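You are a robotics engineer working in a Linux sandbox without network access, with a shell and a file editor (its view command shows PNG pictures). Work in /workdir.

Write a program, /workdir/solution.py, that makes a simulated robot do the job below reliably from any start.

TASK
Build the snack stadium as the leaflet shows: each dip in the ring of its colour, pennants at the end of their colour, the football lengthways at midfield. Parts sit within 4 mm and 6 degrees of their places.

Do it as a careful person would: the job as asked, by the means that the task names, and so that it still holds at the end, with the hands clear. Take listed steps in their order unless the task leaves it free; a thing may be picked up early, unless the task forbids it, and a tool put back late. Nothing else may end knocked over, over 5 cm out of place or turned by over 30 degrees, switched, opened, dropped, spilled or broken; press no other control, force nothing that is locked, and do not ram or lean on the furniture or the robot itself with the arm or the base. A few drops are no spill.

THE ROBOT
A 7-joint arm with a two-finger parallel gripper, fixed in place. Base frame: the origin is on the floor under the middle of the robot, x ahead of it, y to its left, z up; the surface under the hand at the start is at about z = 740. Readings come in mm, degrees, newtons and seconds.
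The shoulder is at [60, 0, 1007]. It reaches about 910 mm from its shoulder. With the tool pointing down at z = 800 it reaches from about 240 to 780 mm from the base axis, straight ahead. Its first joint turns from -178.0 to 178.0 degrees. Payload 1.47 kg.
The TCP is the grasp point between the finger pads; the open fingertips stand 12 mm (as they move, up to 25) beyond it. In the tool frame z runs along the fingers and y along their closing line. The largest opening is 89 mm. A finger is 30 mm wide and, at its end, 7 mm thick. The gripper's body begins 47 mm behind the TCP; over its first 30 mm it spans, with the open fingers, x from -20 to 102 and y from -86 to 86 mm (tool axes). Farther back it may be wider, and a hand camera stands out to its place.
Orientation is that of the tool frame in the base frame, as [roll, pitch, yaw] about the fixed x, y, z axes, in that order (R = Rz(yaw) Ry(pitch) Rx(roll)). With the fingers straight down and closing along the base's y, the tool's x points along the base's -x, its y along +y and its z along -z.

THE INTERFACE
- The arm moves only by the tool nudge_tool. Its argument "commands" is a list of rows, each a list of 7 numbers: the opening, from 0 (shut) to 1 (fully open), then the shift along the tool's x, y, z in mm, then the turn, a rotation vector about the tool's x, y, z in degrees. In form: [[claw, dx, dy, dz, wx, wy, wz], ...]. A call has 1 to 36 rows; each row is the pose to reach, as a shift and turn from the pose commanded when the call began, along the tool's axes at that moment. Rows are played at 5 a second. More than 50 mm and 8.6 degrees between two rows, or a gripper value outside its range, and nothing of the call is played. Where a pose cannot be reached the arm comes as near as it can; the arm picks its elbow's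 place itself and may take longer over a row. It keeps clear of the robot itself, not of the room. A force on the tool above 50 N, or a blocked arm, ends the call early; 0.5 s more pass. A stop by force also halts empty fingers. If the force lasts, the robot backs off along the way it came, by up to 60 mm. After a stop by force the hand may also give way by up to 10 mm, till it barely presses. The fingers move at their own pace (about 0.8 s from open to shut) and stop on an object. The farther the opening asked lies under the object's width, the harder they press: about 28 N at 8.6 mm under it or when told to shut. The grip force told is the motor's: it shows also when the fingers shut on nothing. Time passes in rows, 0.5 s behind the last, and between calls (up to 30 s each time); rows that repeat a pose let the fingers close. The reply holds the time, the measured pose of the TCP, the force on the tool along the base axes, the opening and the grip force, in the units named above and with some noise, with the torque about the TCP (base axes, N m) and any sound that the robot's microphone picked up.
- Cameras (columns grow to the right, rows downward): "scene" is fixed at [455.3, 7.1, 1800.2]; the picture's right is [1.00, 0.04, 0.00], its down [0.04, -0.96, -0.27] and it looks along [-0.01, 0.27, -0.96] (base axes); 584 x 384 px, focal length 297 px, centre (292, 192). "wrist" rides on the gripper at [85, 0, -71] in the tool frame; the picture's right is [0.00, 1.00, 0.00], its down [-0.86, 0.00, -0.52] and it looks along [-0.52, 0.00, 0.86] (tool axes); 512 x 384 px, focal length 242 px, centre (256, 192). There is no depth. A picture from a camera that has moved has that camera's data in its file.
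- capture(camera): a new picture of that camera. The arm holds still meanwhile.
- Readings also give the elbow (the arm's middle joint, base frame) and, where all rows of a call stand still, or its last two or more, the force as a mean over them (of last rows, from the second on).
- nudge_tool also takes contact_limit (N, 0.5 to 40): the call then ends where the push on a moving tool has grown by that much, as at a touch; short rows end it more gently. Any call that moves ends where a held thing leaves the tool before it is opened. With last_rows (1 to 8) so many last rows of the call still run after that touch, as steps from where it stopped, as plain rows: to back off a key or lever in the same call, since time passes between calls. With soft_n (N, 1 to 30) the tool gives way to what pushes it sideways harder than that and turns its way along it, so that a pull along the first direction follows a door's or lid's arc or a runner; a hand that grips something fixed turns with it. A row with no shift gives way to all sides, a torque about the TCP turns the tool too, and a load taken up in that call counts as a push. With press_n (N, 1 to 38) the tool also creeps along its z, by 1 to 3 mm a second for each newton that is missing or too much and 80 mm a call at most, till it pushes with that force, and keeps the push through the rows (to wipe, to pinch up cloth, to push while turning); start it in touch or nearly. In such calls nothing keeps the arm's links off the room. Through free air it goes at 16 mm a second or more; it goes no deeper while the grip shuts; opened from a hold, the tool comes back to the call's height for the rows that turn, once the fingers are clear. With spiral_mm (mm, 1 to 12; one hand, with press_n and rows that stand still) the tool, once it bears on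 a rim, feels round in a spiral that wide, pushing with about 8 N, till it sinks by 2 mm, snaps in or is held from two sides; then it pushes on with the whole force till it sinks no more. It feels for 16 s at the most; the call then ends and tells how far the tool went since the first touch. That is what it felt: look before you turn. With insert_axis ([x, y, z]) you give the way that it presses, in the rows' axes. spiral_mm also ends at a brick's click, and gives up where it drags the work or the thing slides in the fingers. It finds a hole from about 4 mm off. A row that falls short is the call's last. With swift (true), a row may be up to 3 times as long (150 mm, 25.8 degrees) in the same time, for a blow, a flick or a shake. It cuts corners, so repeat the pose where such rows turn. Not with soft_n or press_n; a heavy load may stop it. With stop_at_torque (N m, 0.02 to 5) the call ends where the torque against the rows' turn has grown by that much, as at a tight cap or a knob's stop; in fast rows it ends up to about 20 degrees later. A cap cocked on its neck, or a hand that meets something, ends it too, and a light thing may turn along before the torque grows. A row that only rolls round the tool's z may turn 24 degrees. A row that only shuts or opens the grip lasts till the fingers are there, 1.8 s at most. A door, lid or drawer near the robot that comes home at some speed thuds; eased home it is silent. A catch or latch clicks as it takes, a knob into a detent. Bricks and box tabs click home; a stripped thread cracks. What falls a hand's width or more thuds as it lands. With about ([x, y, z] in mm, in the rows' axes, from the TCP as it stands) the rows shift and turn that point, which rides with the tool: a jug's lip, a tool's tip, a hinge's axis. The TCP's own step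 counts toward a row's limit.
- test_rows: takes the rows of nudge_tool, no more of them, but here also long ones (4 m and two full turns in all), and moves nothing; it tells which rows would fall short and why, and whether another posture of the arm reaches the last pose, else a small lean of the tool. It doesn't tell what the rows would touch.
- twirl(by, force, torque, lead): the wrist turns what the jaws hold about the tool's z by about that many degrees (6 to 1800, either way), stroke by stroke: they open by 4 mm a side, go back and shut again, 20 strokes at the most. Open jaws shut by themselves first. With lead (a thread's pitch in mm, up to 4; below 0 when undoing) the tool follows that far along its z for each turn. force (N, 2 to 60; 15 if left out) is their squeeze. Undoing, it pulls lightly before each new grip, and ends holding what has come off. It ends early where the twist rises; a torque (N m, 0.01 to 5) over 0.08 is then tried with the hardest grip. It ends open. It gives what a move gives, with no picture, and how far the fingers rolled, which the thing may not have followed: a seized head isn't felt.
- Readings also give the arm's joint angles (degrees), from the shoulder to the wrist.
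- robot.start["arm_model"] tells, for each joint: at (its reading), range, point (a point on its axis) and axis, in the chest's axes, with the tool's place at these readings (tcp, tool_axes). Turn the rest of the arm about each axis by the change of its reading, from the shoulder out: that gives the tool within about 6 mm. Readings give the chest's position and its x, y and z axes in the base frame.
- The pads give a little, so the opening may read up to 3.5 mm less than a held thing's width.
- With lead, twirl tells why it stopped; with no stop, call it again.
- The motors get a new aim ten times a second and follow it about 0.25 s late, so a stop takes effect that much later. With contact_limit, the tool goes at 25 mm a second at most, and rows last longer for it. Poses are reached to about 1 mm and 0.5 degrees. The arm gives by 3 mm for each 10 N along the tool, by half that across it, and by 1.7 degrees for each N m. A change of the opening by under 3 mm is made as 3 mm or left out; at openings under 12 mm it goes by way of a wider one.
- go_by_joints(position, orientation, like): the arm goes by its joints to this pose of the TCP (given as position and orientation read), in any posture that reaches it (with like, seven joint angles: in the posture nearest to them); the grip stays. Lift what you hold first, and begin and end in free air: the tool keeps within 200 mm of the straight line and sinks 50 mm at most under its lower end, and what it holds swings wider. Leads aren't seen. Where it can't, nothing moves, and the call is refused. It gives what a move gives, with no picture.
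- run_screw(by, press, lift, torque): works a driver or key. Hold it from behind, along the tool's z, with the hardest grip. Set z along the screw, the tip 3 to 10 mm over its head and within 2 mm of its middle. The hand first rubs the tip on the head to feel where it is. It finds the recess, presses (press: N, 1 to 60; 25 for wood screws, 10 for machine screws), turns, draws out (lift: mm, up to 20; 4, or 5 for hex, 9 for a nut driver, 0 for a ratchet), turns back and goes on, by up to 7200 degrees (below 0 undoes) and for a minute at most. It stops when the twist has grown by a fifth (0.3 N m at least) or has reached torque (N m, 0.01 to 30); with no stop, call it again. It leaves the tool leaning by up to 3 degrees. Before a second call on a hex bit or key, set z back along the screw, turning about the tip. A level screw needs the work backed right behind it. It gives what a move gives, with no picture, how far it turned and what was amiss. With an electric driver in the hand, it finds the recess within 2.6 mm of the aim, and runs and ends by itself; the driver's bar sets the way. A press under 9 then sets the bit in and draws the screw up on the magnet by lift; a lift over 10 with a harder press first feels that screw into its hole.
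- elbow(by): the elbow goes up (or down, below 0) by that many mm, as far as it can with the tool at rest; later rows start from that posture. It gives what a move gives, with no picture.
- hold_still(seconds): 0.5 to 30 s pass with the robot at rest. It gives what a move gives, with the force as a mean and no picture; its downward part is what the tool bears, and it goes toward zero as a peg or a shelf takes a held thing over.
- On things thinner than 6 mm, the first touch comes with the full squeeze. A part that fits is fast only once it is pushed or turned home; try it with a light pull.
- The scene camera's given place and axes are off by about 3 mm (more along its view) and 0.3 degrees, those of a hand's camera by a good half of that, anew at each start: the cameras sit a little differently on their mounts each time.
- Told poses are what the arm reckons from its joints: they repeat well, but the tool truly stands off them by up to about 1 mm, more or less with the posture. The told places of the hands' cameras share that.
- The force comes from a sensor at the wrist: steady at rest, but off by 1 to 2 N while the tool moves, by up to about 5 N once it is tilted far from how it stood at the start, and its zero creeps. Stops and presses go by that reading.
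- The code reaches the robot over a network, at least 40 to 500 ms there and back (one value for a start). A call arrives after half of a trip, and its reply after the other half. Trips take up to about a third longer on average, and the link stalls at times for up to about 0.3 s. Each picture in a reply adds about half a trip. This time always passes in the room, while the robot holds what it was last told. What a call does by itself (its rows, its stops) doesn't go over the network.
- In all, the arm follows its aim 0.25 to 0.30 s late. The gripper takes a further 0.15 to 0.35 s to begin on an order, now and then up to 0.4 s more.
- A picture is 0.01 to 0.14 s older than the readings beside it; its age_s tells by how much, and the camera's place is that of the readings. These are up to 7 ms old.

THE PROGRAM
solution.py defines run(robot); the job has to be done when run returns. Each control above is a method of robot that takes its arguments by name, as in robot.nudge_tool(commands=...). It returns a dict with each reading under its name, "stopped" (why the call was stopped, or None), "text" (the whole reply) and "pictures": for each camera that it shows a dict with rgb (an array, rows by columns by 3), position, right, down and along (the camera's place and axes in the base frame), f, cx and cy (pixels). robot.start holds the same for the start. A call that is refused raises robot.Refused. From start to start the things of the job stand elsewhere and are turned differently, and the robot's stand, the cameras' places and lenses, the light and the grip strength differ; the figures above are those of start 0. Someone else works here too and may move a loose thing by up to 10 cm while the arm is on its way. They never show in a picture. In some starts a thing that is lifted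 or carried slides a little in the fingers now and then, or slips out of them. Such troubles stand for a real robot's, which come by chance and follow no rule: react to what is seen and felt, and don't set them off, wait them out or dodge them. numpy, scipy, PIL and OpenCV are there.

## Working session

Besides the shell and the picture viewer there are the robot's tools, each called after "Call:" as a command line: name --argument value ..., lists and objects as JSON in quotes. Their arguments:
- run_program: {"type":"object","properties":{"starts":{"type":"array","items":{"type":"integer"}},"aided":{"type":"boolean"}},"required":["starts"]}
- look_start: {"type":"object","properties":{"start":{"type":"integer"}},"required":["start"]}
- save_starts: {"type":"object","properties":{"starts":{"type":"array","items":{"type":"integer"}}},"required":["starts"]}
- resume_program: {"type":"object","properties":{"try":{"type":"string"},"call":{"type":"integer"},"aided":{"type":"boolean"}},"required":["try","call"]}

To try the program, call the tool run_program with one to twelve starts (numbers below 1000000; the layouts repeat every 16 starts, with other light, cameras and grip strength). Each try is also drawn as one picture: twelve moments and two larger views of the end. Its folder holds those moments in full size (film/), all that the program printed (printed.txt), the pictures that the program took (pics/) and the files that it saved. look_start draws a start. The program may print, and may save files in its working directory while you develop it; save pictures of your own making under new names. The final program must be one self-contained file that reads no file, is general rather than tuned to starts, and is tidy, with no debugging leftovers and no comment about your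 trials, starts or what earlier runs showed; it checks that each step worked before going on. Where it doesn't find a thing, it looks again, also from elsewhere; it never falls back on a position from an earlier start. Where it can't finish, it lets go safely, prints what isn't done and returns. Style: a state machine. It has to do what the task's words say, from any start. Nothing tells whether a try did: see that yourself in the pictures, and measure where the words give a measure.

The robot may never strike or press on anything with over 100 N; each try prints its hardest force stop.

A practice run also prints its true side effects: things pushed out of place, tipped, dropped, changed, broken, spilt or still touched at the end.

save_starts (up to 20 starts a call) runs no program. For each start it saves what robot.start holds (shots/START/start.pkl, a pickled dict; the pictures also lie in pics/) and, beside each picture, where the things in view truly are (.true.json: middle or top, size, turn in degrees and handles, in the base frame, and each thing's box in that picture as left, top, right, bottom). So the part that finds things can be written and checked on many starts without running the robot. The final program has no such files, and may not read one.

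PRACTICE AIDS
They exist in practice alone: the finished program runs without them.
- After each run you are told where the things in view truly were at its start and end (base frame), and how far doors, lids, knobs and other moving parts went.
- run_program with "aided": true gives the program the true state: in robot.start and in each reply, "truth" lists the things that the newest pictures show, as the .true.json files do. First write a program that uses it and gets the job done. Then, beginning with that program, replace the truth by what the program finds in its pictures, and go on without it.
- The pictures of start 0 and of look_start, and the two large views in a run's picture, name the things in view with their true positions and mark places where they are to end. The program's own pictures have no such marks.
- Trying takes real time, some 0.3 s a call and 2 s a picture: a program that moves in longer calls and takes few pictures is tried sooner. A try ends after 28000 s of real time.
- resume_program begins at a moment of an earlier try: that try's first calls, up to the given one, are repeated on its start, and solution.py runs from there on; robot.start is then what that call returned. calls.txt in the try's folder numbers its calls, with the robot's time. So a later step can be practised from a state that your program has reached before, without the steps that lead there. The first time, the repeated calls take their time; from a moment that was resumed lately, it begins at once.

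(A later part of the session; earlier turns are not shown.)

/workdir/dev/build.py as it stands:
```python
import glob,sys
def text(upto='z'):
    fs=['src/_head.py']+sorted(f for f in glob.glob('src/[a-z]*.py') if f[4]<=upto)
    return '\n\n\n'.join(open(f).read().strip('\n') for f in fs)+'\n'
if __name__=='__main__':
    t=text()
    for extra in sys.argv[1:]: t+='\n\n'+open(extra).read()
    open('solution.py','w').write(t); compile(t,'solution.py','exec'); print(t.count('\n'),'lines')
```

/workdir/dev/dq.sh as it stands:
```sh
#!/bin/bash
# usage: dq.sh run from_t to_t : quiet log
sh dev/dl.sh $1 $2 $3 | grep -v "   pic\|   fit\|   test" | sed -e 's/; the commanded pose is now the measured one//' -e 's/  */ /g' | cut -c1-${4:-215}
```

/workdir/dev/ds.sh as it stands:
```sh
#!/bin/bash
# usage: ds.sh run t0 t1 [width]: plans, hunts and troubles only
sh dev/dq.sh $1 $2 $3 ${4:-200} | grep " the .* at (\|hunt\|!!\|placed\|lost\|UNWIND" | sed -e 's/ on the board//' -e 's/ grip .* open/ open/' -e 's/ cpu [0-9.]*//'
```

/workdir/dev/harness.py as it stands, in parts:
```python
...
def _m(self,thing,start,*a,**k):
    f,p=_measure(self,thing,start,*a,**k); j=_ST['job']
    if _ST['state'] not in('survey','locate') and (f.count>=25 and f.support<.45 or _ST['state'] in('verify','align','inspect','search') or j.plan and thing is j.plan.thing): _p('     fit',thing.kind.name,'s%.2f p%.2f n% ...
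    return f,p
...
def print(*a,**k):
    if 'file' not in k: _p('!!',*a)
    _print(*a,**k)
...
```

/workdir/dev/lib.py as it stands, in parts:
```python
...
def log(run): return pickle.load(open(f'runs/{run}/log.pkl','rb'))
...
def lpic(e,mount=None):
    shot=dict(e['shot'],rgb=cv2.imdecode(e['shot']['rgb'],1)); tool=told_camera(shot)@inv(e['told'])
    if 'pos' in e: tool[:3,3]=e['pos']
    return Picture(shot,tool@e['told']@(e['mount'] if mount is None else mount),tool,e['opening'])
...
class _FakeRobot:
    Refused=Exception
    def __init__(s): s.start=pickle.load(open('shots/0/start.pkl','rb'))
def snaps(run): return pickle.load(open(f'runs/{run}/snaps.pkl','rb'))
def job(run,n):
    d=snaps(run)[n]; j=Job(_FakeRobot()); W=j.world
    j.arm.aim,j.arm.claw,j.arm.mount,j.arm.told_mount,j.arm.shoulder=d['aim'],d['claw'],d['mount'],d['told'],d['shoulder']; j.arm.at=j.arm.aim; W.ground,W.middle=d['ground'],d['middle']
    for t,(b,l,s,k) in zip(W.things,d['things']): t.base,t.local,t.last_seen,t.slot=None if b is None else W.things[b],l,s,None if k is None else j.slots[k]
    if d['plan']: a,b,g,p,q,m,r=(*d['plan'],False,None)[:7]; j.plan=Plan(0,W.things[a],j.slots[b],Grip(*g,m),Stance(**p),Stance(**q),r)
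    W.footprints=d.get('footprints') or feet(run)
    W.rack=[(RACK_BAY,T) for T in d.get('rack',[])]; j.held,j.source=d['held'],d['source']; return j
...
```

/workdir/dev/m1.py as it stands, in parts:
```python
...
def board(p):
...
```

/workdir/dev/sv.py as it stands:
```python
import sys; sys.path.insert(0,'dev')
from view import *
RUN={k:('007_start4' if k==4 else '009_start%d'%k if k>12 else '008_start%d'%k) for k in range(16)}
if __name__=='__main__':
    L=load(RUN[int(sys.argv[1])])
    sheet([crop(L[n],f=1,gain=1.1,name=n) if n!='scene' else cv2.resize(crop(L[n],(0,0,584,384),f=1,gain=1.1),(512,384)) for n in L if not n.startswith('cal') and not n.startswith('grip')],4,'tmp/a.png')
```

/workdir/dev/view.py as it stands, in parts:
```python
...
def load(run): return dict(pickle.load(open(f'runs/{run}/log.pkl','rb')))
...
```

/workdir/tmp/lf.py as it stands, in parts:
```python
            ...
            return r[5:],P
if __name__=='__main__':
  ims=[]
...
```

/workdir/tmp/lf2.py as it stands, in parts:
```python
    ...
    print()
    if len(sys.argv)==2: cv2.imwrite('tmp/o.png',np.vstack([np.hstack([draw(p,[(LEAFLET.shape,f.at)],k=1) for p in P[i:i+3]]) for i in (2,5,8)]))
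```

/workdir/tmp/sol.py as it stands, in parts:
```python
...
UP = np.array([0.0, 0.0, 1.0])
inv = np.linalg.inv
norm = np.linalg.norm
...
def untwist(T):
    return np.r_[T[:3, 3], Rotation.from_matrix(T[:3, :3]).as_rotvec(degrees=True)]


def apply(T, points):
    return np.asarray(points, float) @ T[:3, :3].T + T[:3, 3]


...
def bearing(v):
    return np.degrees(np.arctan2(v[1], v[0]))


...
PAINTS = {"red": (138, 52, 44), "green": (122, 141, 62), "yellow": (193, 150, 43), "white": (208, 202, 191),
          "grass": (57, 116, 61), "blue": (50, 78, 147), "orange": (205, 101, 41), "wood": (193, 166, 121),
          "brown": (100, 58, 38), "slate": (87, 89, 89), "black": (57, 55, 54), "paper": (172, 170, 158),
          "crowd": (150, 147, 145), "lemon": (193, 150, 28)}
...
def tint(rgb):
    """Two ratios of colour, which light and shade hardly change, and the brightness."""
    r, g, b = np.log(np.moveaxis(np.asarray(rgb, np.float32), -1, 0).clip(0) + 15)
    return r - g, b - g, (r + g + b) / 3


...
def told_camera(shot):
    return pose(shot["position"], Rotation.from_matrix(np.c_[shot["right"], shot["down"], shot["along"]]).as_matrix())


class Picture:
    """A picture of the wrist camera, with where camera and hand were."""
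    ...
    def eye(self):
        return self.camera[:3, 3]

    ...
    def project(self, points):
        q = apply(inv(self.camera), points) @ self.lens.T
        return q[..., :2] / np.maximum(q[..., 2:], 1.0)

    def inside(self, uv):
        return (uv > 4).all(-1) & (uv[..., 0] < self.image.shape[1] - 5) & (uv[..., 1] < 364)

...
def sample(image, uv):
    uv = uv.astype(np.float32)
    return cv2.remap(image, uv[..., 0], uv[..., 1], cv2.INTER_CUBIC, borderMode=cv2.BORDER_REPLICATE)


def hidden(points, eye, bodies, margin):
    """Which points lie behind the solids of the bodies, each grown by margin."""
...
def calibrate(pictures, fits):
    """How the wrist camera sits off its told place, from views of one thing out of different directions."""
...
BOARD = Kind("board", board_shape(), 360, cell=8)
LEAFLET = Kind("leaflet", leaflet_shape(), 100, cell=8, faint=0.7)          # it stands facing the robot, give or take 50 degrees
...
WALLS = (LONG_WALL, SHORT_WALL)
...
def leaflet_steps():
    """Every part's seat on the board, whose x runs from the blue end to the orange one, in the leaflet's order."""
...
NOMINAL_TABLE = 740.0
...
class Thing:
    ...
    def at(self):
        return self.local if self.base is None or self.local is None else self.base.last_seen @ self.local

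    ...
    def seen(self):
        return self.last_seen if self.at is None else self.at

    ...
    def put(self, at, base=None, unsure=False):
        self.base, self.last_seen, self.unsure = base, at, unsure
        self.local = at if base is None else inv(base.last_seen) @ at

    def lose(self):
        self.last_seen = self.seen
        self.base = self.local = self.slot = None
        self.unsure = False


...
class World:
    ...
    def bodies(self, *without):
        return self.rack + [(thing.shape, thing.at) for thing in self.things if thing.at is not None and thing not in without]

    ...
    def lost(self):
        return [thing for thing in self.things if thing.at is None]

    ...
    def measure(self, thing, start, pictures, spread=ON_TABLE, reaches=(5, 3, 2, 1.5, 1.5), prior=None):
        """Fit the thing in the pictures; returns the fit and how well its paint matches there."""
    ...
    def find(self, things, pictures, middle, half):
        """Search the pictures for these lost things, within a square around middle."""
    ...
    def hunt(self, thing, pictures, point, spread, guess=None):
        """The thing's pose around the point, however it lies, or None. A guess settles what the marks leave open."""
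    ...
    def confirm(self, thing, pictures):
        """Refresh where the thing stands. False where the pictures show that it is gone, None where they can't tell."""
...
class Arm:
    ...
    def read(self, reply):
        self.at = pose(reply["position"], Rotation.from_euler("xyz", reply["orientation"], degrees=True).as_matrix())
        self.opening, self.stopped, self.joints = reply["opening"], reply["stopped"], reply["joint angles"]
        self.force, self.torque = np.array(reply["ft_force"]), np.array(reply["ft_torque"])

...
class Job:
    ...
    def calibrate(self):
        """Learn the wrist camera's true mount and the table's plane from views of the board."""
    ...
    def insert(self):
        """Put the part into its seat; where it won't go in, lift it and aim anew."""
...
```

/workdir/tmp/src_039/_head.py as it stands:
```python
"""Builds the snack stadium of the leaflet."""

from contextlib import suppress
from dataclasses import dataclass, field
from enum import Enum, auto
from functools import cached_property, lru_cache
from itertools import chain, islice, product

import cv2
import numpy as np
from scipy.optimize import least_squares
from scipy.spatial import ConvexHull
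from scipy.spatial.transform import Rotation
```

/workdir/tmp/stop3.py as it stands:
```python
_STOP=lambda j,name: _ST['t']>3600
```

```bash
cd /workdir && cat > dev/replay.py <<'E'
import sys,glob,json; sys.path.insert(0,'dev')
from lib import *
from PIL import Image
def shots(run):
    out=[]
    for f in sorted(glob.glob(f'runs/{run}/pics/*_wrist.json')):
        c=json.load(open(f)); c['rgb']=np.array(Image.open(f[:-4]+'png').convert('RGB')); out.append(c)
    return out
def begin(run):
    S=shots(run); st=pickle.load(open('shots/0/start.pkl','rb')); j=Job(_FR(st))
    sc=told_camera(json.load(open(f'runs/{run}/pics/000_scene.json'))); middle=apply(sc,(0,0,(NOMINAL_TABLE-sc[2,3])/sc[2,2]))
    W=World(leaflet_steps(),middle); told=j.arm.told_mount
    def P(c,mount=np.eye(4)):
        tool=told_camera(c)@inv(told); return Picture(c,tool@told@mount,tool,89)
    pics=[P(c) for c in S[1:12]]
    W.find([t for t in W.lost() if t.kind in (BOARD,LEAFLET)],pics,W.middle,600)
    cal=[P(c) for c in S[12:17]]; fits=[W.measure(W.board,W.board.at,[p],(5,5,5,1,1,2))[0] for p in cal]
    mount,W.ground=calibrate(cal,fits); W.board.put(W.ground)
    return W,[P(c,mount) for c in S[1:17]],[P(c,mount) for c in S[17:28]]
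class _FR:
    Refused=Exception
    def __init__(s,st): s.start=st
if __name__=='__main__':
    W,a,b=begin(sys.argv[1])
    m=World.measure
    def mm(self,thing,start,*k,**kw):
        f,p=m(self,thing,start,*k,**kw)
        if thing.kind in WALLS: print('   ',thing.kind.name,start[:2,3].round(),round(bearing(start[:3,0])),'->',f.at[:2,3].round(),round(bearing(f.at[:3,0])),'s%.2f p%.2f n%d'%(f.support,p,f.count))
        return f,p
    World.measure=mm
    for pics in (a,b):
        for t in W.things:
            if t.at is not None and t.base is None and W.confirm(t,pics) is False: print('gone',t.kind.name); t.lose()
        W.find(W.lost(),pics,W.middle,600); print([(t.kind.name,None if t.at is None else t.at[:2,3].round()) for t in W.things if t.kind in WALLS or t.at is None])
E
python dev/replay.py 043_start25
```

```text
    long wall [394. 334.] -10 -> [395. 334.] -10 s0.69 p0.91 n1460
    long wall [403. 373.] -10 -> [401. 374.] -10 s0.79 p0.76 n1354
    long wall [385. 457.] -10 -> [384. 458.] -10 s0.44 p0.73 n1064
    long wall [439. 448.] -10 -> [441. 448.] -10 s0.40 p0.66 n1148
    long wall [454. 445.] -10 -> [454. 446.] -10 s0.41 p0.64 n1201
    long wall [328. 385.] -10 -> [329. 386.] -10 s0.62 p0.51 n1022
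    long wall [445. 406.] -10 -> [448. 407.] -10 s0.40 p0.37 n1366
    long wall [430. 409.] -10 -> [431. 409.] -10 s0.41 p0.40 n1280
    short wall [415. 451.] -11 -> [414. 453.] -10 s0.63 p0.94 n828
    short wall [409. 412.] -11 -> [408. 413.] -10 s0.71 p0.59 n745
[('long wall', array([401., 374.])), ('long wall', array([395., 334.])), ('short wall', array([408., 413.])), ('short wall', array([414., 453.])), ('blue pennant', None), ('blue pennant', None)]
    long wall [401. 374.] -10 -> [402. 374.] -10 s0.75 p0.82 n1225
    long wall [395. 334.] -10 -> [395. 334.] -10 s0.80 p0.93 n1432
    short wall [408. 413.] -10 -> [408. 413.] -10 s0.80 p0.63 n1031
    short wall [414. 453.] -10 -> [415. 453.] -10 s0.73 p0.91 n987
[('long wall', array([402., 374.])), ('long wall', array([395., 334.])), ('short wall', array([408., 413.])), ('short wall', array([415., 453.])), ('blue pennant', None), ('blue pennant', None)]
```

```bash
cd /workdir && cat > tmp/r1.py <<'E'
import sys; sys.path.insert(0,'dev')
from replay import *
W,a,b=begin(sys.argv[1])
m=World.measure
def mm(self,thing,start,*k,**kw):
    f,p=m(self,thing,start,*k,**kw)
    if 'pennant' in thing.kind.name: print('   ',thing.kind.name,start[:2,3].round(),round(bearing(start[:3,0])),'->',f.at[:2,3].round(),round(bearing(f.at[:3,0])),'s%.2f p%.2f n%d'%(f.support,p,f.count))
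    return f,p
World.measure=mm
W.find(W.lost(),a,W.middle,600)
W.find(W.lost(),b,W.middle,600)
H=W.things[2]; ims=[]
for p in a+b:
    uv=p.project(apply(H.at,(0,0,50)))
    if p.inside(uv) and 60<uv[0]<450 and 50<uv[1]<300:
        x,y=uv.astype(int); ims.append(cv2.resize(p.image[y-50:y+50,x-60:x+60,::-1].clip(0,255).astype(np.uint8),None,fx=3.5,fy=3.5,interpolation=cv2.INTER_CUBIC))
ims=(ims+[ims[0]*0]*6)[:6]; cv2.imwrite('tmp/o.png',np.vstack([np.hstack(ims[:3]),np.hstack(ims[3:])]))
t0=time.process_time()
for t in W.lost():
    T=W.hunt(t,b,W.middle,250); print(t.kind.name,None if T is None else T[:3].round(1),time.process_time()-t0)
E
python tmp/r1.py 043_start25
```

```text
    pennant holder [ 475. -299.] -107 -> [ 474. -302.] -108 s0.71 p0.30 n1054
    blue pennant [ 467. -321.] -17 -> [ 468. -322.] -18 s0.67 p0.26 n830
    blue pennant [ 493. -241.] -17 -> [ 493. -242.] -18 s0.64 p0.29 n1070
    blue pennant [ 481. -281.] 38 -> [ 481. -282.] 40 s0.41 p0.26 n924
    blue pennant [ 453. -361.] 163 -> [ 455. -362.] 163 s0.48 p0.23 n817
    blue pennant [375. 121.] -52 -> [375. 119.] -49 s0.13 p0.44 n1342
    blue pennant [329. 447.] -152 -> [329. 446.] -153 s0.40 p0.33 n157
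    blue pennant [435.  87.] 138 -> [436.  88.] 141 s0.17 p0.32 n1858
    blue pennant [407.  87.] 128 -> [408.  87.] 130 s0.16 p0.27 n1586
    orange pennant [ 481. -281.] -17 -> [ 481. -282.] -19 s0.62 p0.34 n1024
    orange pennant [ 467. -321.] 63 -> [ 468. -322.] 68 s0.48 p0.24 n816
    orange pennant [ 455. -361.] -17 -> [ 455. -362.] -18 s0.71 p0.31 n859
    orange pennant [ 493. -241.] -122 -> [ 493. -242.] -122 s0.49 p0.23 n1023
    orange pennant [329. 447.] 148 -> [330. 445.] 148 s0.41 p0.37 n191
    orange pennant [ 407. -101.] 73 -> [ 406. -103.] 72 s0.14 p0.26 n1486
    orange pennant [391. -61.] 18 -> [390. -62.] 20 s0.16 p0.31 n1444
    orange pennant [437. -45.] -132 -> [439. -45.] -133 s0.19 p0.34 n2018
    blue pennant [385. 101.] 103 -> [384. 100.] 104 s0.32 p0.31 n394
    blue pennant [ 493. -241.] -17 -> [ 494. -242.] -18 s0.64 p0.28 n708
    blue pennant [369. 119.] -7 -> [370. 119.] -9 s0.27 p0.52 n443
    blue pennant [ 467. -321.] -17 -> [ 468. -322.] -18 s0.64 p0.23 n657
    blue pennant [303. 181.] 178 -> [302. 181.] 178 s0.22 p0.33 n323
    blue pennant [371. 133.] 8 -> [370. 135.] 10 s0.23 p0.42 n546
blue pennant None 36.33554873099999
blue pennant None 77.29177361699999
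```

View /workdir/tmp/o.png

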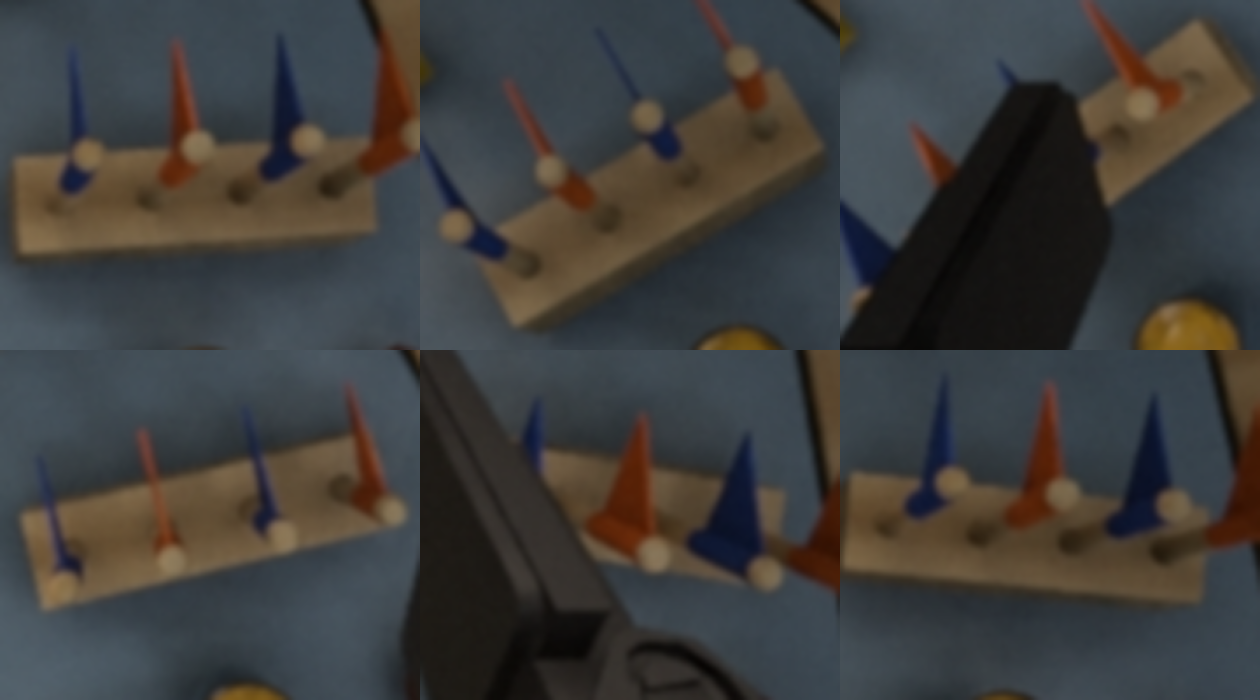

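```bash
cd /workdir && cat > tmp/b1.py <<'E'
# collect, per start, every candidate that find() measures, with the raw colours of its painted spots
import sys; sys.path.insert(0,'dev')
from replay import *
import sol
runs={}
for r in sorted(glob.glob('runs/0*')):
    r=r[5:]; n=int(r.split('start')[1])
    try: c=open(f'runs/{r}/calls.txt').read().split('\n')
    except Exception: continue
    if int(r[:3])>=20 and len(glob.glob(f'runs/{r}/pics/*_wrist.json'))>17 and len(c)>100 and not 33<=int(r[:3])<=42: runs[n]=r
print(runs,flush=True); out={}
m=World.measure
for n,r in runs.items():
    try: W,a,b=begin(r)
    except Exception as e: print(r,'skip',repr(e)); continue
    rec=[]
    def mm(self,thing,start,pictures,*k,**kw):
        f,p=m(self,thing,start,pictures,*k,**kw); others=self.bodies(thing); cols=[]
        for paint,spots,weight in thing.shape.spots:
            pts=apply(f.at,spots); seen=[]
            for q in pictures:
                uv=q.project(pts); sh=q.inside(uv)&~hidden(pts+UP,q.eye,others+q.fingers,.5)
                if sh.any(): seen.extend(sample(q.image,uv[None,sh])[0])
            cols.append((paint,weight,np.array(seen,np.float32)))
        rec.append((thing.kind.name,f.at,f.support,p,cols)); return f,p
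    World.measure=mm
    W.confirm(W.board,a); W.find(W.lost(),a,W.middle,600); World.measure=m
    out[r]=(rec,[(t.kind.name,t.at) for t in W.things]); print(r,[t.kind.name for t in W.lost()],flush=True)
    pickle.dump(out,open('tmp/b1.pkl','wb'))
E
(python tmp/b1.py > tmp/b1.out 2>&1 &); sleep 20; cat tmp/b1.out; python dev/build.py dev/harness.py tmp/stop3.py
```

```text
{0: '020_start0', 4: '021_start4', 7: '030_start7', 8: '028_start8', 9: '030_start9', 10: '029_start10', 11: '030_start11', 5: '026_start5', 6: '026_start6', 12: '030_start12', 13: '030_start13', 14: '030_start14', 16: '032_start16', 17: '032_start17', 18: '031_start18', 19: '031_start19', 20: '031_start20', 21: '032_start21', 22: '032_start22', 23: '032_start23', 24: '032_start24', 25: '043_start25', 26: '043_start26', 27: '043_start27', 28: '043_start28'}
2212 lines
```

Call:
run_program --starts '[25]' --aided true

```text
start 25: the program ran to its end; ended at 1190 s after 498 calls; force stops 0; side effects: none; picture: runs/044_start25/film.png
truly, at the start (base frame, mm): stadium field middle [405.0, 20.0, 761.0], turned -90.0 degrees; corner tower middle [320.0, 259.0, 778.0], turned -164.0 degrees; corner tower middle [410.0, 261.0, 778.0], turned 5.0 degrees; corner tower middle [665.0, 293.0, 778.0], turned -77.0 degrees; corner tower middle [573.0, 236.0, 778.0], turned -124.0 degrees; long stadium wall middle [395.0, 335.0, 777.0], turned -10.0 degrees; long stadium wall middle [402.0, 374.0, 777.0], turned -10.0 degrees; short stadium wall middle [408.0, 414.0, 777.0], turned -10.0 degrees; short stadium wall middle [415.0, 453.0, 777.0], turned -10.0 degrees; salsa dip middle [376.0, -197.0, 758.0], turned -96.0 degrees; guacamole dip middle [303.0, -193.0, 758.0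], turned -87.0 degrees; queso dip middle [383.0, -267.0, 758.0], turned -1.0 degrees; sour cream dip middle [277.0, -282.0, 758.0], turned -95.0 degrees; goal post middle [591.0, -41.0, 792.0], turned 113.0 degrees; goal post middle [619.0, -267.0, 792.0], turned 80.0 degrees; scoreboard middle [598.0, -137.0, 767.0], turned -91.0 degrees
truly, at the end (base frame, mm): stadium field middle [405.0, 20.0, 761.0], turned -90.0 degrees; corner tower middle [516.0, -129.0, 789.0], turned -179.0 degrees; corner tower middle [295.0, -130.0, 789.0], turned 0.0 degrees; corner tower middle [294.0, 170.0, 789.0], turned -90.0 degrees; corner tower middle [514.0, 171.0, 789.0], turned 179.0 degrees; long stadium wall middle [514.0, 20.0, 781.0], turned 90.0 degrees; long stadium wall middle [294.0, 21.0, 781.0], turned 90.0 degrees; short stadium wall middle [408.0, 413.0, 777.0], turned -10.0 degrees; short stadium wall middle [404.0, -130.0, 781.0], turned 0.0 degrees; salsa dip middle [479.0, 83.0, 770.0], turned -28.0 degrees; guacamole dip middle [480.0, -41.0, 770.0], turned -8.0 degrees; queso dip middle [331.0, 82.0, 770.0], turned 70.0 degrees; sour cream dip middle [332.0, -42.0, 770.0], turned -55.0 degrees; goal post middle [404.0, 133.0, 804.0], turned 91.0 degrees; goal post middle [405.0, -93.0, 804.0], turned 91.0 degrees; scoreboard middle [598.0, -137.0, 767.0], turned -91.0 degrees
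Not done: the short wall at (-150, 0) on the board
Not done: the scoreboard at (0, 110) on the board
Not done: the blue pennant at (-150, 110) on the board
Not done: the orange pennant at (150, 110) on the board
Not done: the orange pennant at (150, -110) on the board
Not done: the blue pennant at (-150, -110) on the board
```

```bash
cd /workdir; sh dev/ds.sh 044_start25 0 4000 200 | grep -v "dip\|Not done" | cut -c1-200; cat tmp/b1.out | tail -26; cat > tmp/c5.py <<'E'
import sys; sys.path.insert(0,'dev')
from lib import *
run=sys.argv[1]; S=snaps(run); n=max(S); j=job(run,n)
for t in j.world.things: print(t.kind.name,None if t.at is None else (t.at[:3,3].round(1),round(bearing(t.at[:3,0])),t.at[2,2].round(3)),t.slot is not None)
E
python tmp/c5.py 044_start25
```

```text
 43.0 lost ['pennant holder', 'long wall', 'long wall', 'short wall', 'short wall', 'goal post', 'goal post', 'scoreboard', 'blue pennant', 'orange pennant', 'orange pennant', 'blue pennant', 'tower',
 80.8 lost ['pennant holder', 'short wall', 'blue pennant', 'orange pennant', 'orange pennant', 'blue pennant']
 150.8 lost ['pennant holder', 'short wall', 'blue pennant', 'orange pennant', 'orange pennant', 'blue pennant']
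 150.8 hunt short wall 250 pics 11 None []
 150.8 hunt blue pennant 250 pics 11 None []
 150.8 hunt orange pennant 250 pics 11 [367.9 -12.9 796.1] u[-0.15 -0.33 -0.93] marks [0.] []
 150.8 hunt orange pennant 250 pics 11 None []
 150.8 hunt blue pennant 250 pics 11 None []
 150.8 lost ['pennant holder', 'short wall', 'blue pennant', 'orange pennant', 'blue pennant']
 150.8 UNWIND call 57 [112 -20 -61 126 -33 34 23]
 213.7 hunt orange pennant 25 pics 5 None []
 243.8 hunt orange pennant 70 pics 5 None []
 243.8 hunt orange pennant 170 pics 5 None []
 243.8 lost ['pennant holder', 'short wall', 'blue pennant', 'orange pennant', 'orange pennant', 'blue pennant']
 313.0 lost ['pennant holder', 'short wall', 'blue pennant', 'orange pennant', 'orange pennant', 'blue pennant']
 313.0 hunt short wall 250 pics 11 None []
 313.0 hunt blue pennant 250 pics 11 None []
 313.0 hunt orange pennant 250 pics 11 None []
 313.0 hunt orange pennant 250 pics 11 None []
 313.0 hunt blue pennant 250 pics 11 None []
 313.0 lost ['pennant holder', 'short wall', 'blue pennant', 'orange pennant', 'orange pennant', 'blue pennant']
 359.8 UNWIND call 123 [ 12 4 -63 153 8 26 -4]
 398.9 lost ['short wall', 'blue pennant', 'orange pennant']
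 624.6 the goal post at (113, 0) cost 0.1 open 32/32 at [ 0. 0. 72.] w 12 back 0 0 pick [-26. 621. 813. 15. -0. -0.] place [-15. 358. 824. 16. -0. -0.]
 670.3 placed goal post [ 0.44 -0.13 -0.07 -0.08 -0.11 1.57] OK
 670.3 the goal post at (-113, 0) cost 0.2 open 32/32 at [ 0. 0. 72.] w 12 back 0 0 pick [ -5. 533. 813. 27. -0. -0.] place [ 21. 368. 824. -21. -0. -0.]
 714.0 placed goal post [-0.06 0.46 0.12 0.02 -0.05 0.23] OK
 714.0 the football at (0, 0) cost 1.5 open 63/63 at [ 0. 0. 29.] w 43 back 0 0 pick [-52. 454. 769. 35. -0. -0.] place [ 3. 346. 781. 87. -0. 0.]
 758.6 placed football [-1.04 -0.19 0.19 0. 0.01 0.46] OK
 758.6 the tower at (150, 110) cost 0.9 open 56/56 at [ 0. 0. 73.] w 36 back 0 0 pick [ 45. 366. 812. -28. -0. -0.] place [-16. 474. 825. 16. -0. -0.]
 810.0 placed tower [-0.63 -0.55 -0.52 0. 0.06 0.44] OK
 810.0 the tower at (-150, 110) cost 0.9 open 56/56 at [ 0. 0. 73.] w 36 back 0 0 pick [ 25. 564. 812. 30. -0. 0.] place [ 21. 484. 825. -20. -0. -0.]
 855.8 placed tower [-0.58 0.11 0.06 0.03 -0.01 0.06] OK
 855.8 the tower at (150, -110) cost 0.9 open 56/56 at [ 0. 0. 73.] w 36 back 0 0 pick [ 37. 435. 812. -32. -0. -0.] place [-29. 271. 824. 29. -0. -0.]
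 902.6 placed tower [-0.23 0.6 0.12 0.1 0.08 -0.13] OK
 902.6 the tower at (-150, -110) cost 1.5 open 56/56 at [-2.08 -0. 72.82] w 36 back 0 0 pick [ 26. 670. 812. -12. -0. -10.] place [ 36. 286. 824. -36. -0. -10.
 951.2 placed tower [-0.03 -0.06 0.08 0.06 0.07 0.22] OK
 951.2 the long wall at (0, 110) cost 2.9 open 26/26 at [ 7.5 -0. 53.13] w 6 back 0 0 pick [ 44. 477. 800. -54. -0. -22.] place [ 4. 456. 805. 87. -0. -22.] cp
1017.1 placed long wall [-1.01 0.79 0.05 -0.28 -0.03 -0.01] OK
1017.1 the long wall at (0, -110) cost 3.3 open 26/26 at [ 7.5 -0. 53.13] w 6 back 0 0 pick [ 48. 506. 800. -57. -0. -22.] place [ 6. 237. 805. 84. -0. -22.] c
1112.6 placed long wall [ 0.17 -0.05 0.07 -0.27 -0.02 0.08] OK
1112.6 the short wall at (150, 0) cost 6.8 open 26/20 at [13.33 -0. 57.88] w 6 back 0 0 pick [ 51. 583. 804. -60. -0. -8.] place [-20. 382. 809. 20. -0. -8.] c
1183.7 placed short wall [-0.84 -0.43 -0.01 0.01 0.03 0.2 ] OK
1183.7 UNWIND call 495 [ 11 -14 -33 151 -10 34 -14]
{0: '020_start0', 4: '021_start4', 7: '030_start7', 8: '028_start8', 9: '030_start9', 10: '029_start10', 11: '030_start11', 5: '026_start5', 6: '026_start6', 12: '030_start12', 13: '030_start13', 14: '030_start14', 16: '032_start16', 17: '032_start17', 18: '031_start18', 19: '031_start19', 20: '031_start20', 21: '032_start21', 22: '032_start22', 23: '032_start23', 24: '032_start24', 25: '043_start25', 26: '043_start26', 27: '043_start27', 28: '043_start28'}
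020_start0 skip FileNotFoundError(2, 'No such file or directory')
021_start4 []
030_start7 []
028_start8 skip FileNotFoundError(2, 'No such file or directory')
030_start9 []
029_start10 skip FileNotFoundError(2, 'No such file or directory')
030_start11 []
026_start5 []
026_start6 []
030_start12 []
030_start13 []
030_start14 []
032_start16 []
032_start17 []
031_start18 []
031_start19 []
031_start20 []
032_start21 []
032_start22 []
032_start23 []
032_start24 []
043_start25 ['blue pennant', 'blue pennant']
043_start26 []
043_start27 []
043_start28 []
board (array([404.3,  20.1, 739.8]), -89, np.float64(1.0)) False
leaflet (array([692.1, -34.6, 740.3]), -94, np.float64(1.0)) False
pennant holder (array([ 473. , -300.4,  740.4]), -108, np.float64(1.0)) False
long wall (array([294.3,  19.4, 751.6]), 91, np.float64(1.0)) True
long wall (array([513.5,  20.1, 752.3]), 90, np.float64(1.0)) True
short wall None False
short wall (array([ 404.8, -130.2,  752.3]), 1, np.float64(1.0)) True
goal post (array([405.2, -93.2, 752.7]), -88, np.float64(1.0)) True
goal post (array([403.8, 133.3, 752.1]), -89, np.float64(1.0)) True
scoreboard (array([ 598.1, -137.2,  739.9]), -92, np.float64(1.0)) False
blue pennant None False
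orange pennant None False
orange pennant (array([ 480.1, -280.5,  746.4]), -17, np.float64(1.0)) False
blue pennant (array([ 492.5, -240.3,  746.3]), -18, np.float64(1.0)) False
tower (array([292.6, 169.1, 751. ]), 1, np.float64(1.0)) True
tower (array([512.2, 170.9, 751.6]), 0, np.float64(1.0)) True
tower (array([ 515.2, -129.2,  752.2]), 1, np.float64(1.0)) True
tower (array([ 295.4, -130.2,  752.1]), 0, np.float64(1.0)) True
football (array([404.5,  19.2, 752.5]), 91, np.float64(1.0)) True
red dip (array([477.5,  82.9, 752.1]), 16, np.float64(1.0)) True
green dip (array([478.7, -41.1, 752.7]), 1, np.float64(1.0)) True
yellow dip (array([329.8,  81.2, 751.8]), 15, np.float64(1.0)) True
white dip (array([330.9, -43.1, 752.2]), -15, np.float64(1.0)) True
```

```bash
cd /workdir && cat > tmp/b2.py <<'E'
import sys; sys.path.insert(0,'dev')
from lib import *
D=pickle.load(open('tmp/b1.pkl','rb'))
for r,(rec,things) in D.items():
    line=[]; seen=set()
    for name,at,s,p,cols in rec:
        if any(n==name and T is not None and norm(T[:2,3]-at[:2,3])<3 for n,T in things) and name not in seen and s>.5:
            seen.add(name); paint,w,c=max(cols,key=lambda c:c[1]*(len(c[2])>0)) if name!='board' else cols[4]
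            d=np.median(np.array(tint(c)),1)-np.array(tint(PAINTS[paint]))
            line.append('%s %.2f'%(name[:3]+name.split()[-1][:1],d[2]) + ('(%.2f,%.2f)'%(d[0],d[1]) if name in('board','pennant holder') else ''))
    print(r[4:],' '.join(line))
E
python tmp/b2.py; cat > tmp/r2.py <<'E'
import sys; sys.path.insert(0,'dev')
from replay import *
L=log('044_start25'); S=shots('044_start25'); a=cv2.imdecode(L[1]['shot']['rgb'],1); print(abs(a.astype(int)-S[2]['rgb']).max(),a.mean(),S[2]['rgb'].mean())
j=job('044_start25',max(snaps('044_start25'))); mount=j.arm.mount; print(untwist(mount))
W=World(leaflet_steps(),j.world.middle); W.ground=j.world.ground; W.board.put(W.ground); W.things[1].put(j.world.things[1].at)
pics=[lpic(e,mount) for e in L[:16]]
m=World.measure
def mm(self,thing,start,*k,**kw):
    f,p=m(self,thing,start,*k,**kw)
    print('   ',thing.kind.name,start[:2,3].round(),round(bearing(start[:3,0])),'->',f.at[:2,3].round(),round(bearing(f.at[:3,0])),'s%.2f p%.2f n%d'%(f.support,p,f.count)) if f.support>.42 else 0
    return f,p
World.measure=mm
W.find(W.lost(),pics,W.middle,600); print([t.kind.name for t in W.lost()])
cv2.imwrite('tmp/o.png',np.vstack([np.hstack([p.image[...,::-1] for p in pics[k:k+3]]) for k in (0,3)]))
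E
python tmp/r2.py
```

```text
start4 boab 0.21(-0.00,-0.03) penh -0.02(0.01,-0.02) lonw 0.14 show 0.06 goap 0.26 scos 0.27 blup 0.13 orap 0.24 towt 0.11 foof 0.14 redd 0.19 gred 0.28 yeld 0.24 whid 0.20
start7 boab -0.01(-0.02,-0.01) penh -0.21(-0.01,-0.03) lonw 0.03 show -0.06 goap 0.10 scos -0.15 blup 0.03 orap 0.09 towt 0.08 foof -0.06 redd -0.03 gred 0.05 yeld 0.04 whid -0.01
start9 boab -0.11(0.04,-0.01) penh -0.26(0.07,-0.04) lonw -0.15 show -0.19 goap 0.01 scos -0.15 blup -0.09 orap -0.00 towt -0.15 foof -0.13 redd -0.07 gred -0.01 yeld 0.02 whid -0.05
start11 boab -0.00(0.01,-0.00) penh -0.28(0.03,-0.03) lonw 0.03 show -0.02 goap 0.13 scos -0.08 blup -0.01 orap 0.01 towt 0.03 foof -0.09 redd -0.05 gred 0.02 yeld -0.01 whid -0.04
start5 boab -0.05(0.02,-0.02) penh -0.33(0.05,-0.06) lonw -0.02 show 0.01 goap 0.09 scos -0.05 blup -0.09 orap -0.03 towt 0.02 foof -0.12 redd -0.06 gred 0.01 yeld -0.03 whid -0.05
start6 boab -0.01(-0.06,-0.03) penh -0.22(0.02,-0.03) lonw 0.00 show -0.01 goap 0.10 scos 0.03 blup -0.02 orap 0.03 towt -0.13 foof -0.04 redd 0.01 gred 0.15 yeld 0.12 whid 0.08
start12 boab -0.10(-0.02,-0.05) penh -0.52(0.04,-0.00) lonw -0.00 show -0.08 goap -0.09 scos -0.23 blup -0.23 orap -0.19 towt -0.12 foof -0.30 redd -0.22 gred -0.12 yeld -0.20 whid -0.20
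start13 boab -0.28(-0.11,-0.07) penh -0.54(0.04,0.00) lonw -0.17 show -0.16 goap -0.13 scos -0.32 blup -0.27 orap -0.22 towt -0.27 foof -0.35 redd -0.33 gred -0.16 yeld -0.22 whid -0.24
start14 boab 0.08(0.05,-0.00) penh -0.19(0.06,-0.03) lonw 0.08 show 0.11 goap 0.05 scos 0.10 blup 0.06 orap 0.08 towt 0.10 foof 0.02 redd 0.06 gred 0.11 yeld 0.09 whid 0.05
start16 boab 0.24(0.03,0.00) penh -0.07(0.04,-0.01) lonw 0.26 show 0.12 goap 0.14 scos 0.27 blup 0.11 orap 0.20 towt 0.19 foof 0.13 redd 0.20 gred 0.27 yeld 0.21 whid 0.19
start17 boab 0.06(-0.11,-0.18) penh -0.32(0.04,-0.07) lonw 0.01 show 0.21 goap -0.04 scos -0.05 blup -0.14 orap -0.00 towt 0.04 foof -0.09 redd 0.06 gred 0.09 yeld -0.06 whid -0.03
start18 boab 0.08(-0.08,0.02) penh -0.06(-0.02,0.04) lonw 0.03 show -0.07 goap 0.21 scos 0.03 blup 0.06 orap 0.19 towt 0.04 foof 0.14 redd 0.09 gred 0.19 yeld 0.15 whid 0.13
start19 boab 0.00(0.00,-0.00) penh -0.32(0.01,-0.01) lonw 0.05 show -0.09 goap 0.12 scos -0.06 blup -0.05 orap 0.01 towt -0.02 foof -0.16 redd -0.06 gred 0.02 yeld -0.04 whid -0.05
start20 boab 0.03(0.01,0.00) penh -0.19(0.03,-0.02) lonw -0.01 show 0.07 goap 0.12 scos 0.06 blup 0.04 orap 0.11 towt 0.09 foof -0.02 redd 0.00 gred 0.05 yeld 0.05 whid 0.01
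start21 boab 0.10(-0.06,-0.00) penh -0.15(0.01,0.01) lonw 0.10 show 0.01 goap 0.16 scos 0.10 blup 0.04 orap 0.15 towt 0.08 foof 0.12 redd 0.14 gred 0.26 yeld 0.19 whid 0.18
start22 boab 0.15(-0.01,-0.01) penh -0.17(-0.01,-0.01) lonw 0.15 show 0.03 goap 0.16 scos 0.14 blup 0.03 orap 0.10 towt 0.04 foof 0.06 redd 0.09 gred 0.24 yeld 0.16 whid 0.14
start23 boab 0.08(-0.01,-0.11) penh -0.22(0.05,-0.09) lonw 0.06 show 0.04 goap 0.02 scos -0.52 blup 0.03 orap 0.09 towt 0.08 foof -0.02 redd -0.08 gred 0.14 yeld -0.01 whid -0.03
start24 boab 0.18(-0.03,-0.12) penh -0.20(0.06,-0.08) lonw 0.21 show 0.25 goap 0.21 scos 0.11 blup 0.05 orap 0.20 towt 0.21 foof 0.26 redd 0.17 gred 0.24 yeld 0.18 whid 0.19
start25 boab -0.18(-0.04,-0.09) penh -0.62(0.04,-0.01) lonw -0.07 show -0.05 goap -0.08 scos -0.23 orap -0.33 towt -0.12 foof -0.49 gred -0.25 yeld -0.32 whid -0.38
start26 boab 0.03(0.01,0.00) penh -0.24(0.02,0.00) lonw 0.00 show -0.07 goap 0.07 scos 0.03 blup -0.02 orap 0.08 towt 0.09 foof -0.02 redd 0.05 gred 0.17 yeld 0.07 whid 0.09
start27 boab 0.07(-0.01,-0.01) penh -0.13(0.01,0.01) lonw 0.04 show -0.04 goap 0.19 scos -0.04 blup 0.04 orap 0.15 towt 0.00 foof 0.12 redd 0.08 gred 0.16 yeld 0.13 whid 0.09
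start28 boab 0.24(0.01,-0.03) penh 0.00(0.03,-0.02) lonw 0.28 show 0.21 goap 0.36 scos 0.13 blup 0.26 orap 0.28 towt 0.28 foof 0.24 redd 0.23 gred 0.33 yeld 0.28 whid 0.22
0 83.91817728678386 83.91817728678386
[ 2.01  0.18 -4.24 -0.09  0.09 -0.13]
    pennant holder [ 472. -302.] -107 -> [ 474. -302.] -107 s0.57 p0.30 n1064
    long wall [394. 334.] -10 -> [393. 334.] -10 s0.67 p0.91 n1476
    long wall [403. 373.] -10 -> [400. 374.] -10 s0.77 p0.75 n1337
    long wall [376. 460.] -10 -> [374. 459.] -10 s0.54 p0.73 n1024
    long wall [400. 415.] -10 -> [400. 414.] -10 s0.43 p0.45 n1165
    short wall [412. 454.] -11 -> [414. 453.] -10 s0.64 p0.94 n820
    goal post [591. -41.] -67 -> [592. -41.] -68 s0.56 p0.55 n2725
    goal post [ 619. -267.] -101 -> [ 620. -267.] -100 s0.56 p0.51 n2358
    goal post [427. 407.] -101 -> [427. 406.] -100 s0.42 p0.07 n817
    scoreboard [ 597. -137.] -94 -> [ 598. -137.] -92 s0.53 p0.74 n1730
    scoreboard [147. 223.] 179 -> [148. 223.] 180 s0.45 p0.69 n224
    blue pennant [ 493. -241.] -17 -> [ 493. -242.] -18 s0.51 p0.29 n1251
    blue pennant [ 467. -323.] -17 -> [ 468. -322.] -17 s0.52 p0.26 n1052
    orange pennant [ 481. -281.] -17 -> [ 481. -282.] -18 s0.55 p0.34 n1195
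    orange pennant [ 453. -363.] -17 -> [ 455. -362.] -18 s0.57 p0.30 n1059
    tower [409. 261.] -85 -> [409. 259.] -86 s0.67 p0.81 n1487
    tower [319. 259.] -74 -> [320. 258.] -75 s0.58 p0.76 n1554
    tower [573. 237.] -119 -> [572. 236.] -124 s0.65 p0.66 n2451
    tower [665. 293.] -74 -> [664. 294.] -77 s0.62 p0.53 n2202
    football [ 341. -359.] -15 -> [ 341. -358.] -17 s0.88 p0.41 n235
    red dip [ 377. -197.] -97 -> [ 377. -197.] -97 s0.46 p0.66 n1408
    green dip [ 303. -193.] -97 -> [ 304. -194.] -98 s0.59 p0.72 n1088
    yellow dip [ 383. -267.] -97 -> [ 384. -268.] -98 s0.52 p0.63 n938
    white dip [ 277. -283.] -97 -> [ 277. -284.] -98 s0.60 p0.67 n843
['pennant holder', 'short wall', 'blue pennant', 'orange pennant', 'orange pennant', 'blue pennant'][ WARN:0@57.630] global loadsave.cpp:1063 imwrite_ Unsupported depth image for selected encoder is fallbacked to CV_8U.
```

View /workdir/tmp/o.png

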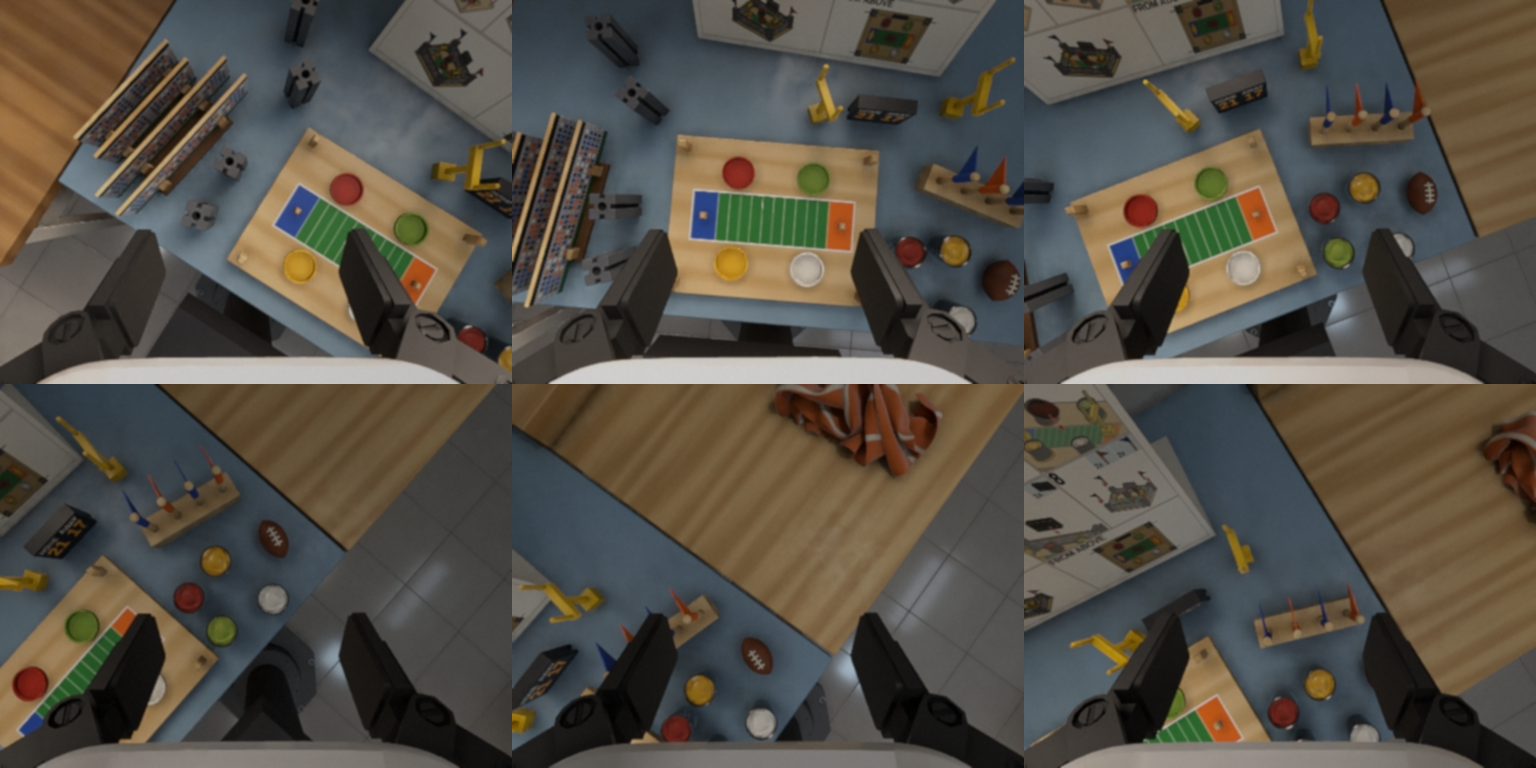

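```bash
cd /workdir && cat > tmp/r3.py <<'E'
import sys; sys.path.insert(0,'dev')
from replay import *
for run in sys.argv[1:]:
    L=log(run); j=job(run,max(snaps(run))); print(run,'mount',untwist(j.arm.mount),'told',untwist(L[0]['told']),'ground',untwist(j.world.ground))
    for e in L[:16]:
        p=lpic(e,np.eye(4)); print('  ',untwist(inv(p.camera)@told_camera(e['shot']))[:3],e['shot']['age_s'],end='')
    print()
    W=j.world; b=W.board; Wb=World(leaflet_steps(),W.middle); Wb.board.put(W.ground)
    cal=[lpic(e,np.eye(4)) for e in L[11:16]]; fits=[Wb.measure(Wb.board,W.ground,[p],(5,5,5,1,1,2))[0] for p in cal]
    for f in fits: print('   ',f.support.round(2),f.count,untwist(inv(W.ground)@f.at))
    m,g=calibrate(cal,fits); print(untwist(m),untwist(g))
    for p,f in zip(cal,fits): print('      res',untwist(inv(g)@p.camera@m@inv(p.camera)@f.at))
    print([t for t in L[0]['truth'] if 'field' in t['name']])
E
python tmp/r3.py 044_start25; grep -h "mount" runs/0[23]*/debug.txt | sort -u | cut -c8-90
```

```text
044_start25 mount [ 2.01  0.18 -4.24 -0.09  0.09 -0.13] told [ 84.5    0.1  -71.   -24.29 -24.48  87.58] ground [404.86  20.24 739.48  -0.03  -0.21 -89.42]
   [ 0.5  -1.18 -0.2 ] 0.021   [ 0.51 -1.24 -0.39] 0.024   [-0.02 -1.32 -0.34] 0.051   [-0.23 -1.28 -0.34] 0.044   [-0.16 -1.03 -0.24] 0.036   [-0.15 -1.22 -0.41] 0.047   [ 0.35 -1.71 -0.  ] 0.049   [ 0.35 -1.47 -0.15] 0.037   [ 0.33 -1.2  -0.2 ] 0.046   [ 0.56 -1.31 -0.16] 0.047   [ 0.59 -0.95 -0.13] 0.038   [-0.57 -0.33  0.04] 0.02   [-0.12 -1.31 -0.66] 0.029   [ 0.54 -0.5  -0.78] 0.051   [-0.09  0.27 -0.24] 0.04   [ 0.48 -0.95 -0.55] 0.031
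    0.91 561 [ 0.21  2.87 -3.98 -0.04 -0.09 -0.17]
    0.94 548 [-1.71  1.57 -4.36  0.14  0.01 -0.14]
    0.92 565 [-0.16 -2.68 -4.04 -0.07  0.22 -0.11]
    0.95 552 [ 1.39 -1.69 -4.28 -0.18  0.08 -0.11]
    0.93 476 [-2.55 -1.21 -4.3   0.07  0.06 -0.13]
[ 1.97  0.07 -4.04 -0.12  0.07  0.04] [404.87  20.27 739.15  -0.03  -0.14 -89.57]
      res [ 0.07  0.09  0.06  0.    0.01 -0.02]
      res [ 0.08  0.09 -0.02  0.05 -0.   -0.02]
      res [ 0.32  0.06 -0.01 -0.04  0.04  0.04]
      res [-0.2  -0.06  0.05 -0.    0.01  0.01]
      res [-0.27 -0.19 -0.07 -0.   -0.07  0.  ]
[{'name': 'stadium field', 'centre': [405.0, 20.0, 761.0], 'size': [340.0, 260.0, 42.0], 'yaw': -90.0, 'tilt': 0, 'foot_top_z': [740.0, 782.0]}]
   mount [-0.07  0.89  3.25 -0.19 -0.21 -0.01] table 740.3441841140785
   mount [ 1.64  0.73 -3.39  0.09  0.11  0.04] table 738.6392304223598
   mount [ 0.74  0.15  2.54 -0.03  0.12 -0.01] table 740.0868798966617
   mount [-0.09  0.79  0.77 -0.06  0.17  0.06] table 739.9276462954057
   mount [ 1.28  1.47  1.87  0.14 -0.07 -0.01] table 739.520874466982
   mount [ 0.19  0.07  2.83 -0.02  0.12 -0.01] table 739.8460614606911
   mount [ 1.21  1.54  1.71  0.13 -0.06 -0.02] table 739.670480088913
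   mount [ 1.59  1.27  0.19  0.15 -0.03  0.09] table 739.7492528986307
   mount [ 0.22  0.08  2.91 -0.02  0.11 -0.01] table 739.7370485510389
   mount [ 1.56  1.28  0.18  0.16 -0.03  0.09] table 739.7647273494796
   mount [-0.15  0.49  0.67 -0.06  0.18  0.05] table 739.8216652387571
   mount [ 0.1   1.36  1.38 -0.06 -0.12 -0.05] table 740.4665098849166
   mount [ 0.87 -0.15  3.15 -0.07 -0.2   0.01] table 739.8288651377376
   mount [-0.77 -0.73 -1.79 -0.1  -0.03  0.02] table 739.6171209619888
   mount [ 0.7  -0.32  2.1  -0.06 -0.22  0.02] table 740.6528408037115
   mount [-0.77 -0.72 -1.96 -0.12 -0.04  0.04] table 739.7634141096717
   mount [ 0.49  0.92  3.78 -0.05 -0.02  0.05] table 740.4263985562915
   mount [ 0.76 -0.56  2.42 -0.07 -0.21  0.02] table 740.265484857201
   mount [ 1.21  0.71  1.47 -0.11  0.   -0.06] table 739.7375838842034
   mount [ 1.18  0.17 -0.35 -0.06  0.11 -0.06] table 739.83506896498
   mount [-0.24 -0.53  1.09  0.02  0.08  0.03] table 740.3798043546459
   mount [ 0.04  0.9   0.45  0.02 -0.12 -0.  ] table 738.9453844899797
   mount [-0.79 -0.1   1.55  0.02  0.08  0.02] table 739.9634604954265
   mount [-0.7   0.81  0.03  0.   -0.1  -0.02] table 739.7089076075997
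   mount [-0.61  0.96  0.03  0.02 -0.12 -0.03] table 739.7591602424466
   mount [ 0.32 -0.45  0.17  0.08 -0.03 -0.02] table 739.8578872124958
   mount [-0.28 -1.49  3.2   0.01 -0.02  0.07] table 739.7432141573527
   mount [ 0.2  -1.31 -0.09  0.08 -0.03 -0.03] table 740.0244015473675
   mount [-0.91 -1.43 -0.45 -0.   -0.1  -0.08] table 739.2533249967058
   mount [-0.85 -0.68 -0.45 -0.   -0.11 -0.06] table 739.7408382139771
   mount [-0.91 -0.71 -0.43 -0.01 -0.11 -0.06] table 739.7175394285223
   mount [ 2.97  0.15  3.68  0.    0.03 -0.02] table 739.6665861220029
   mount [-0.03  0.07 -1.92  0.08 -0.12  0.06] table 739.7424780198738
   mount [-1.28  0.19  0.96  0.05  0.02  0.07] table 739.4075524188753
```

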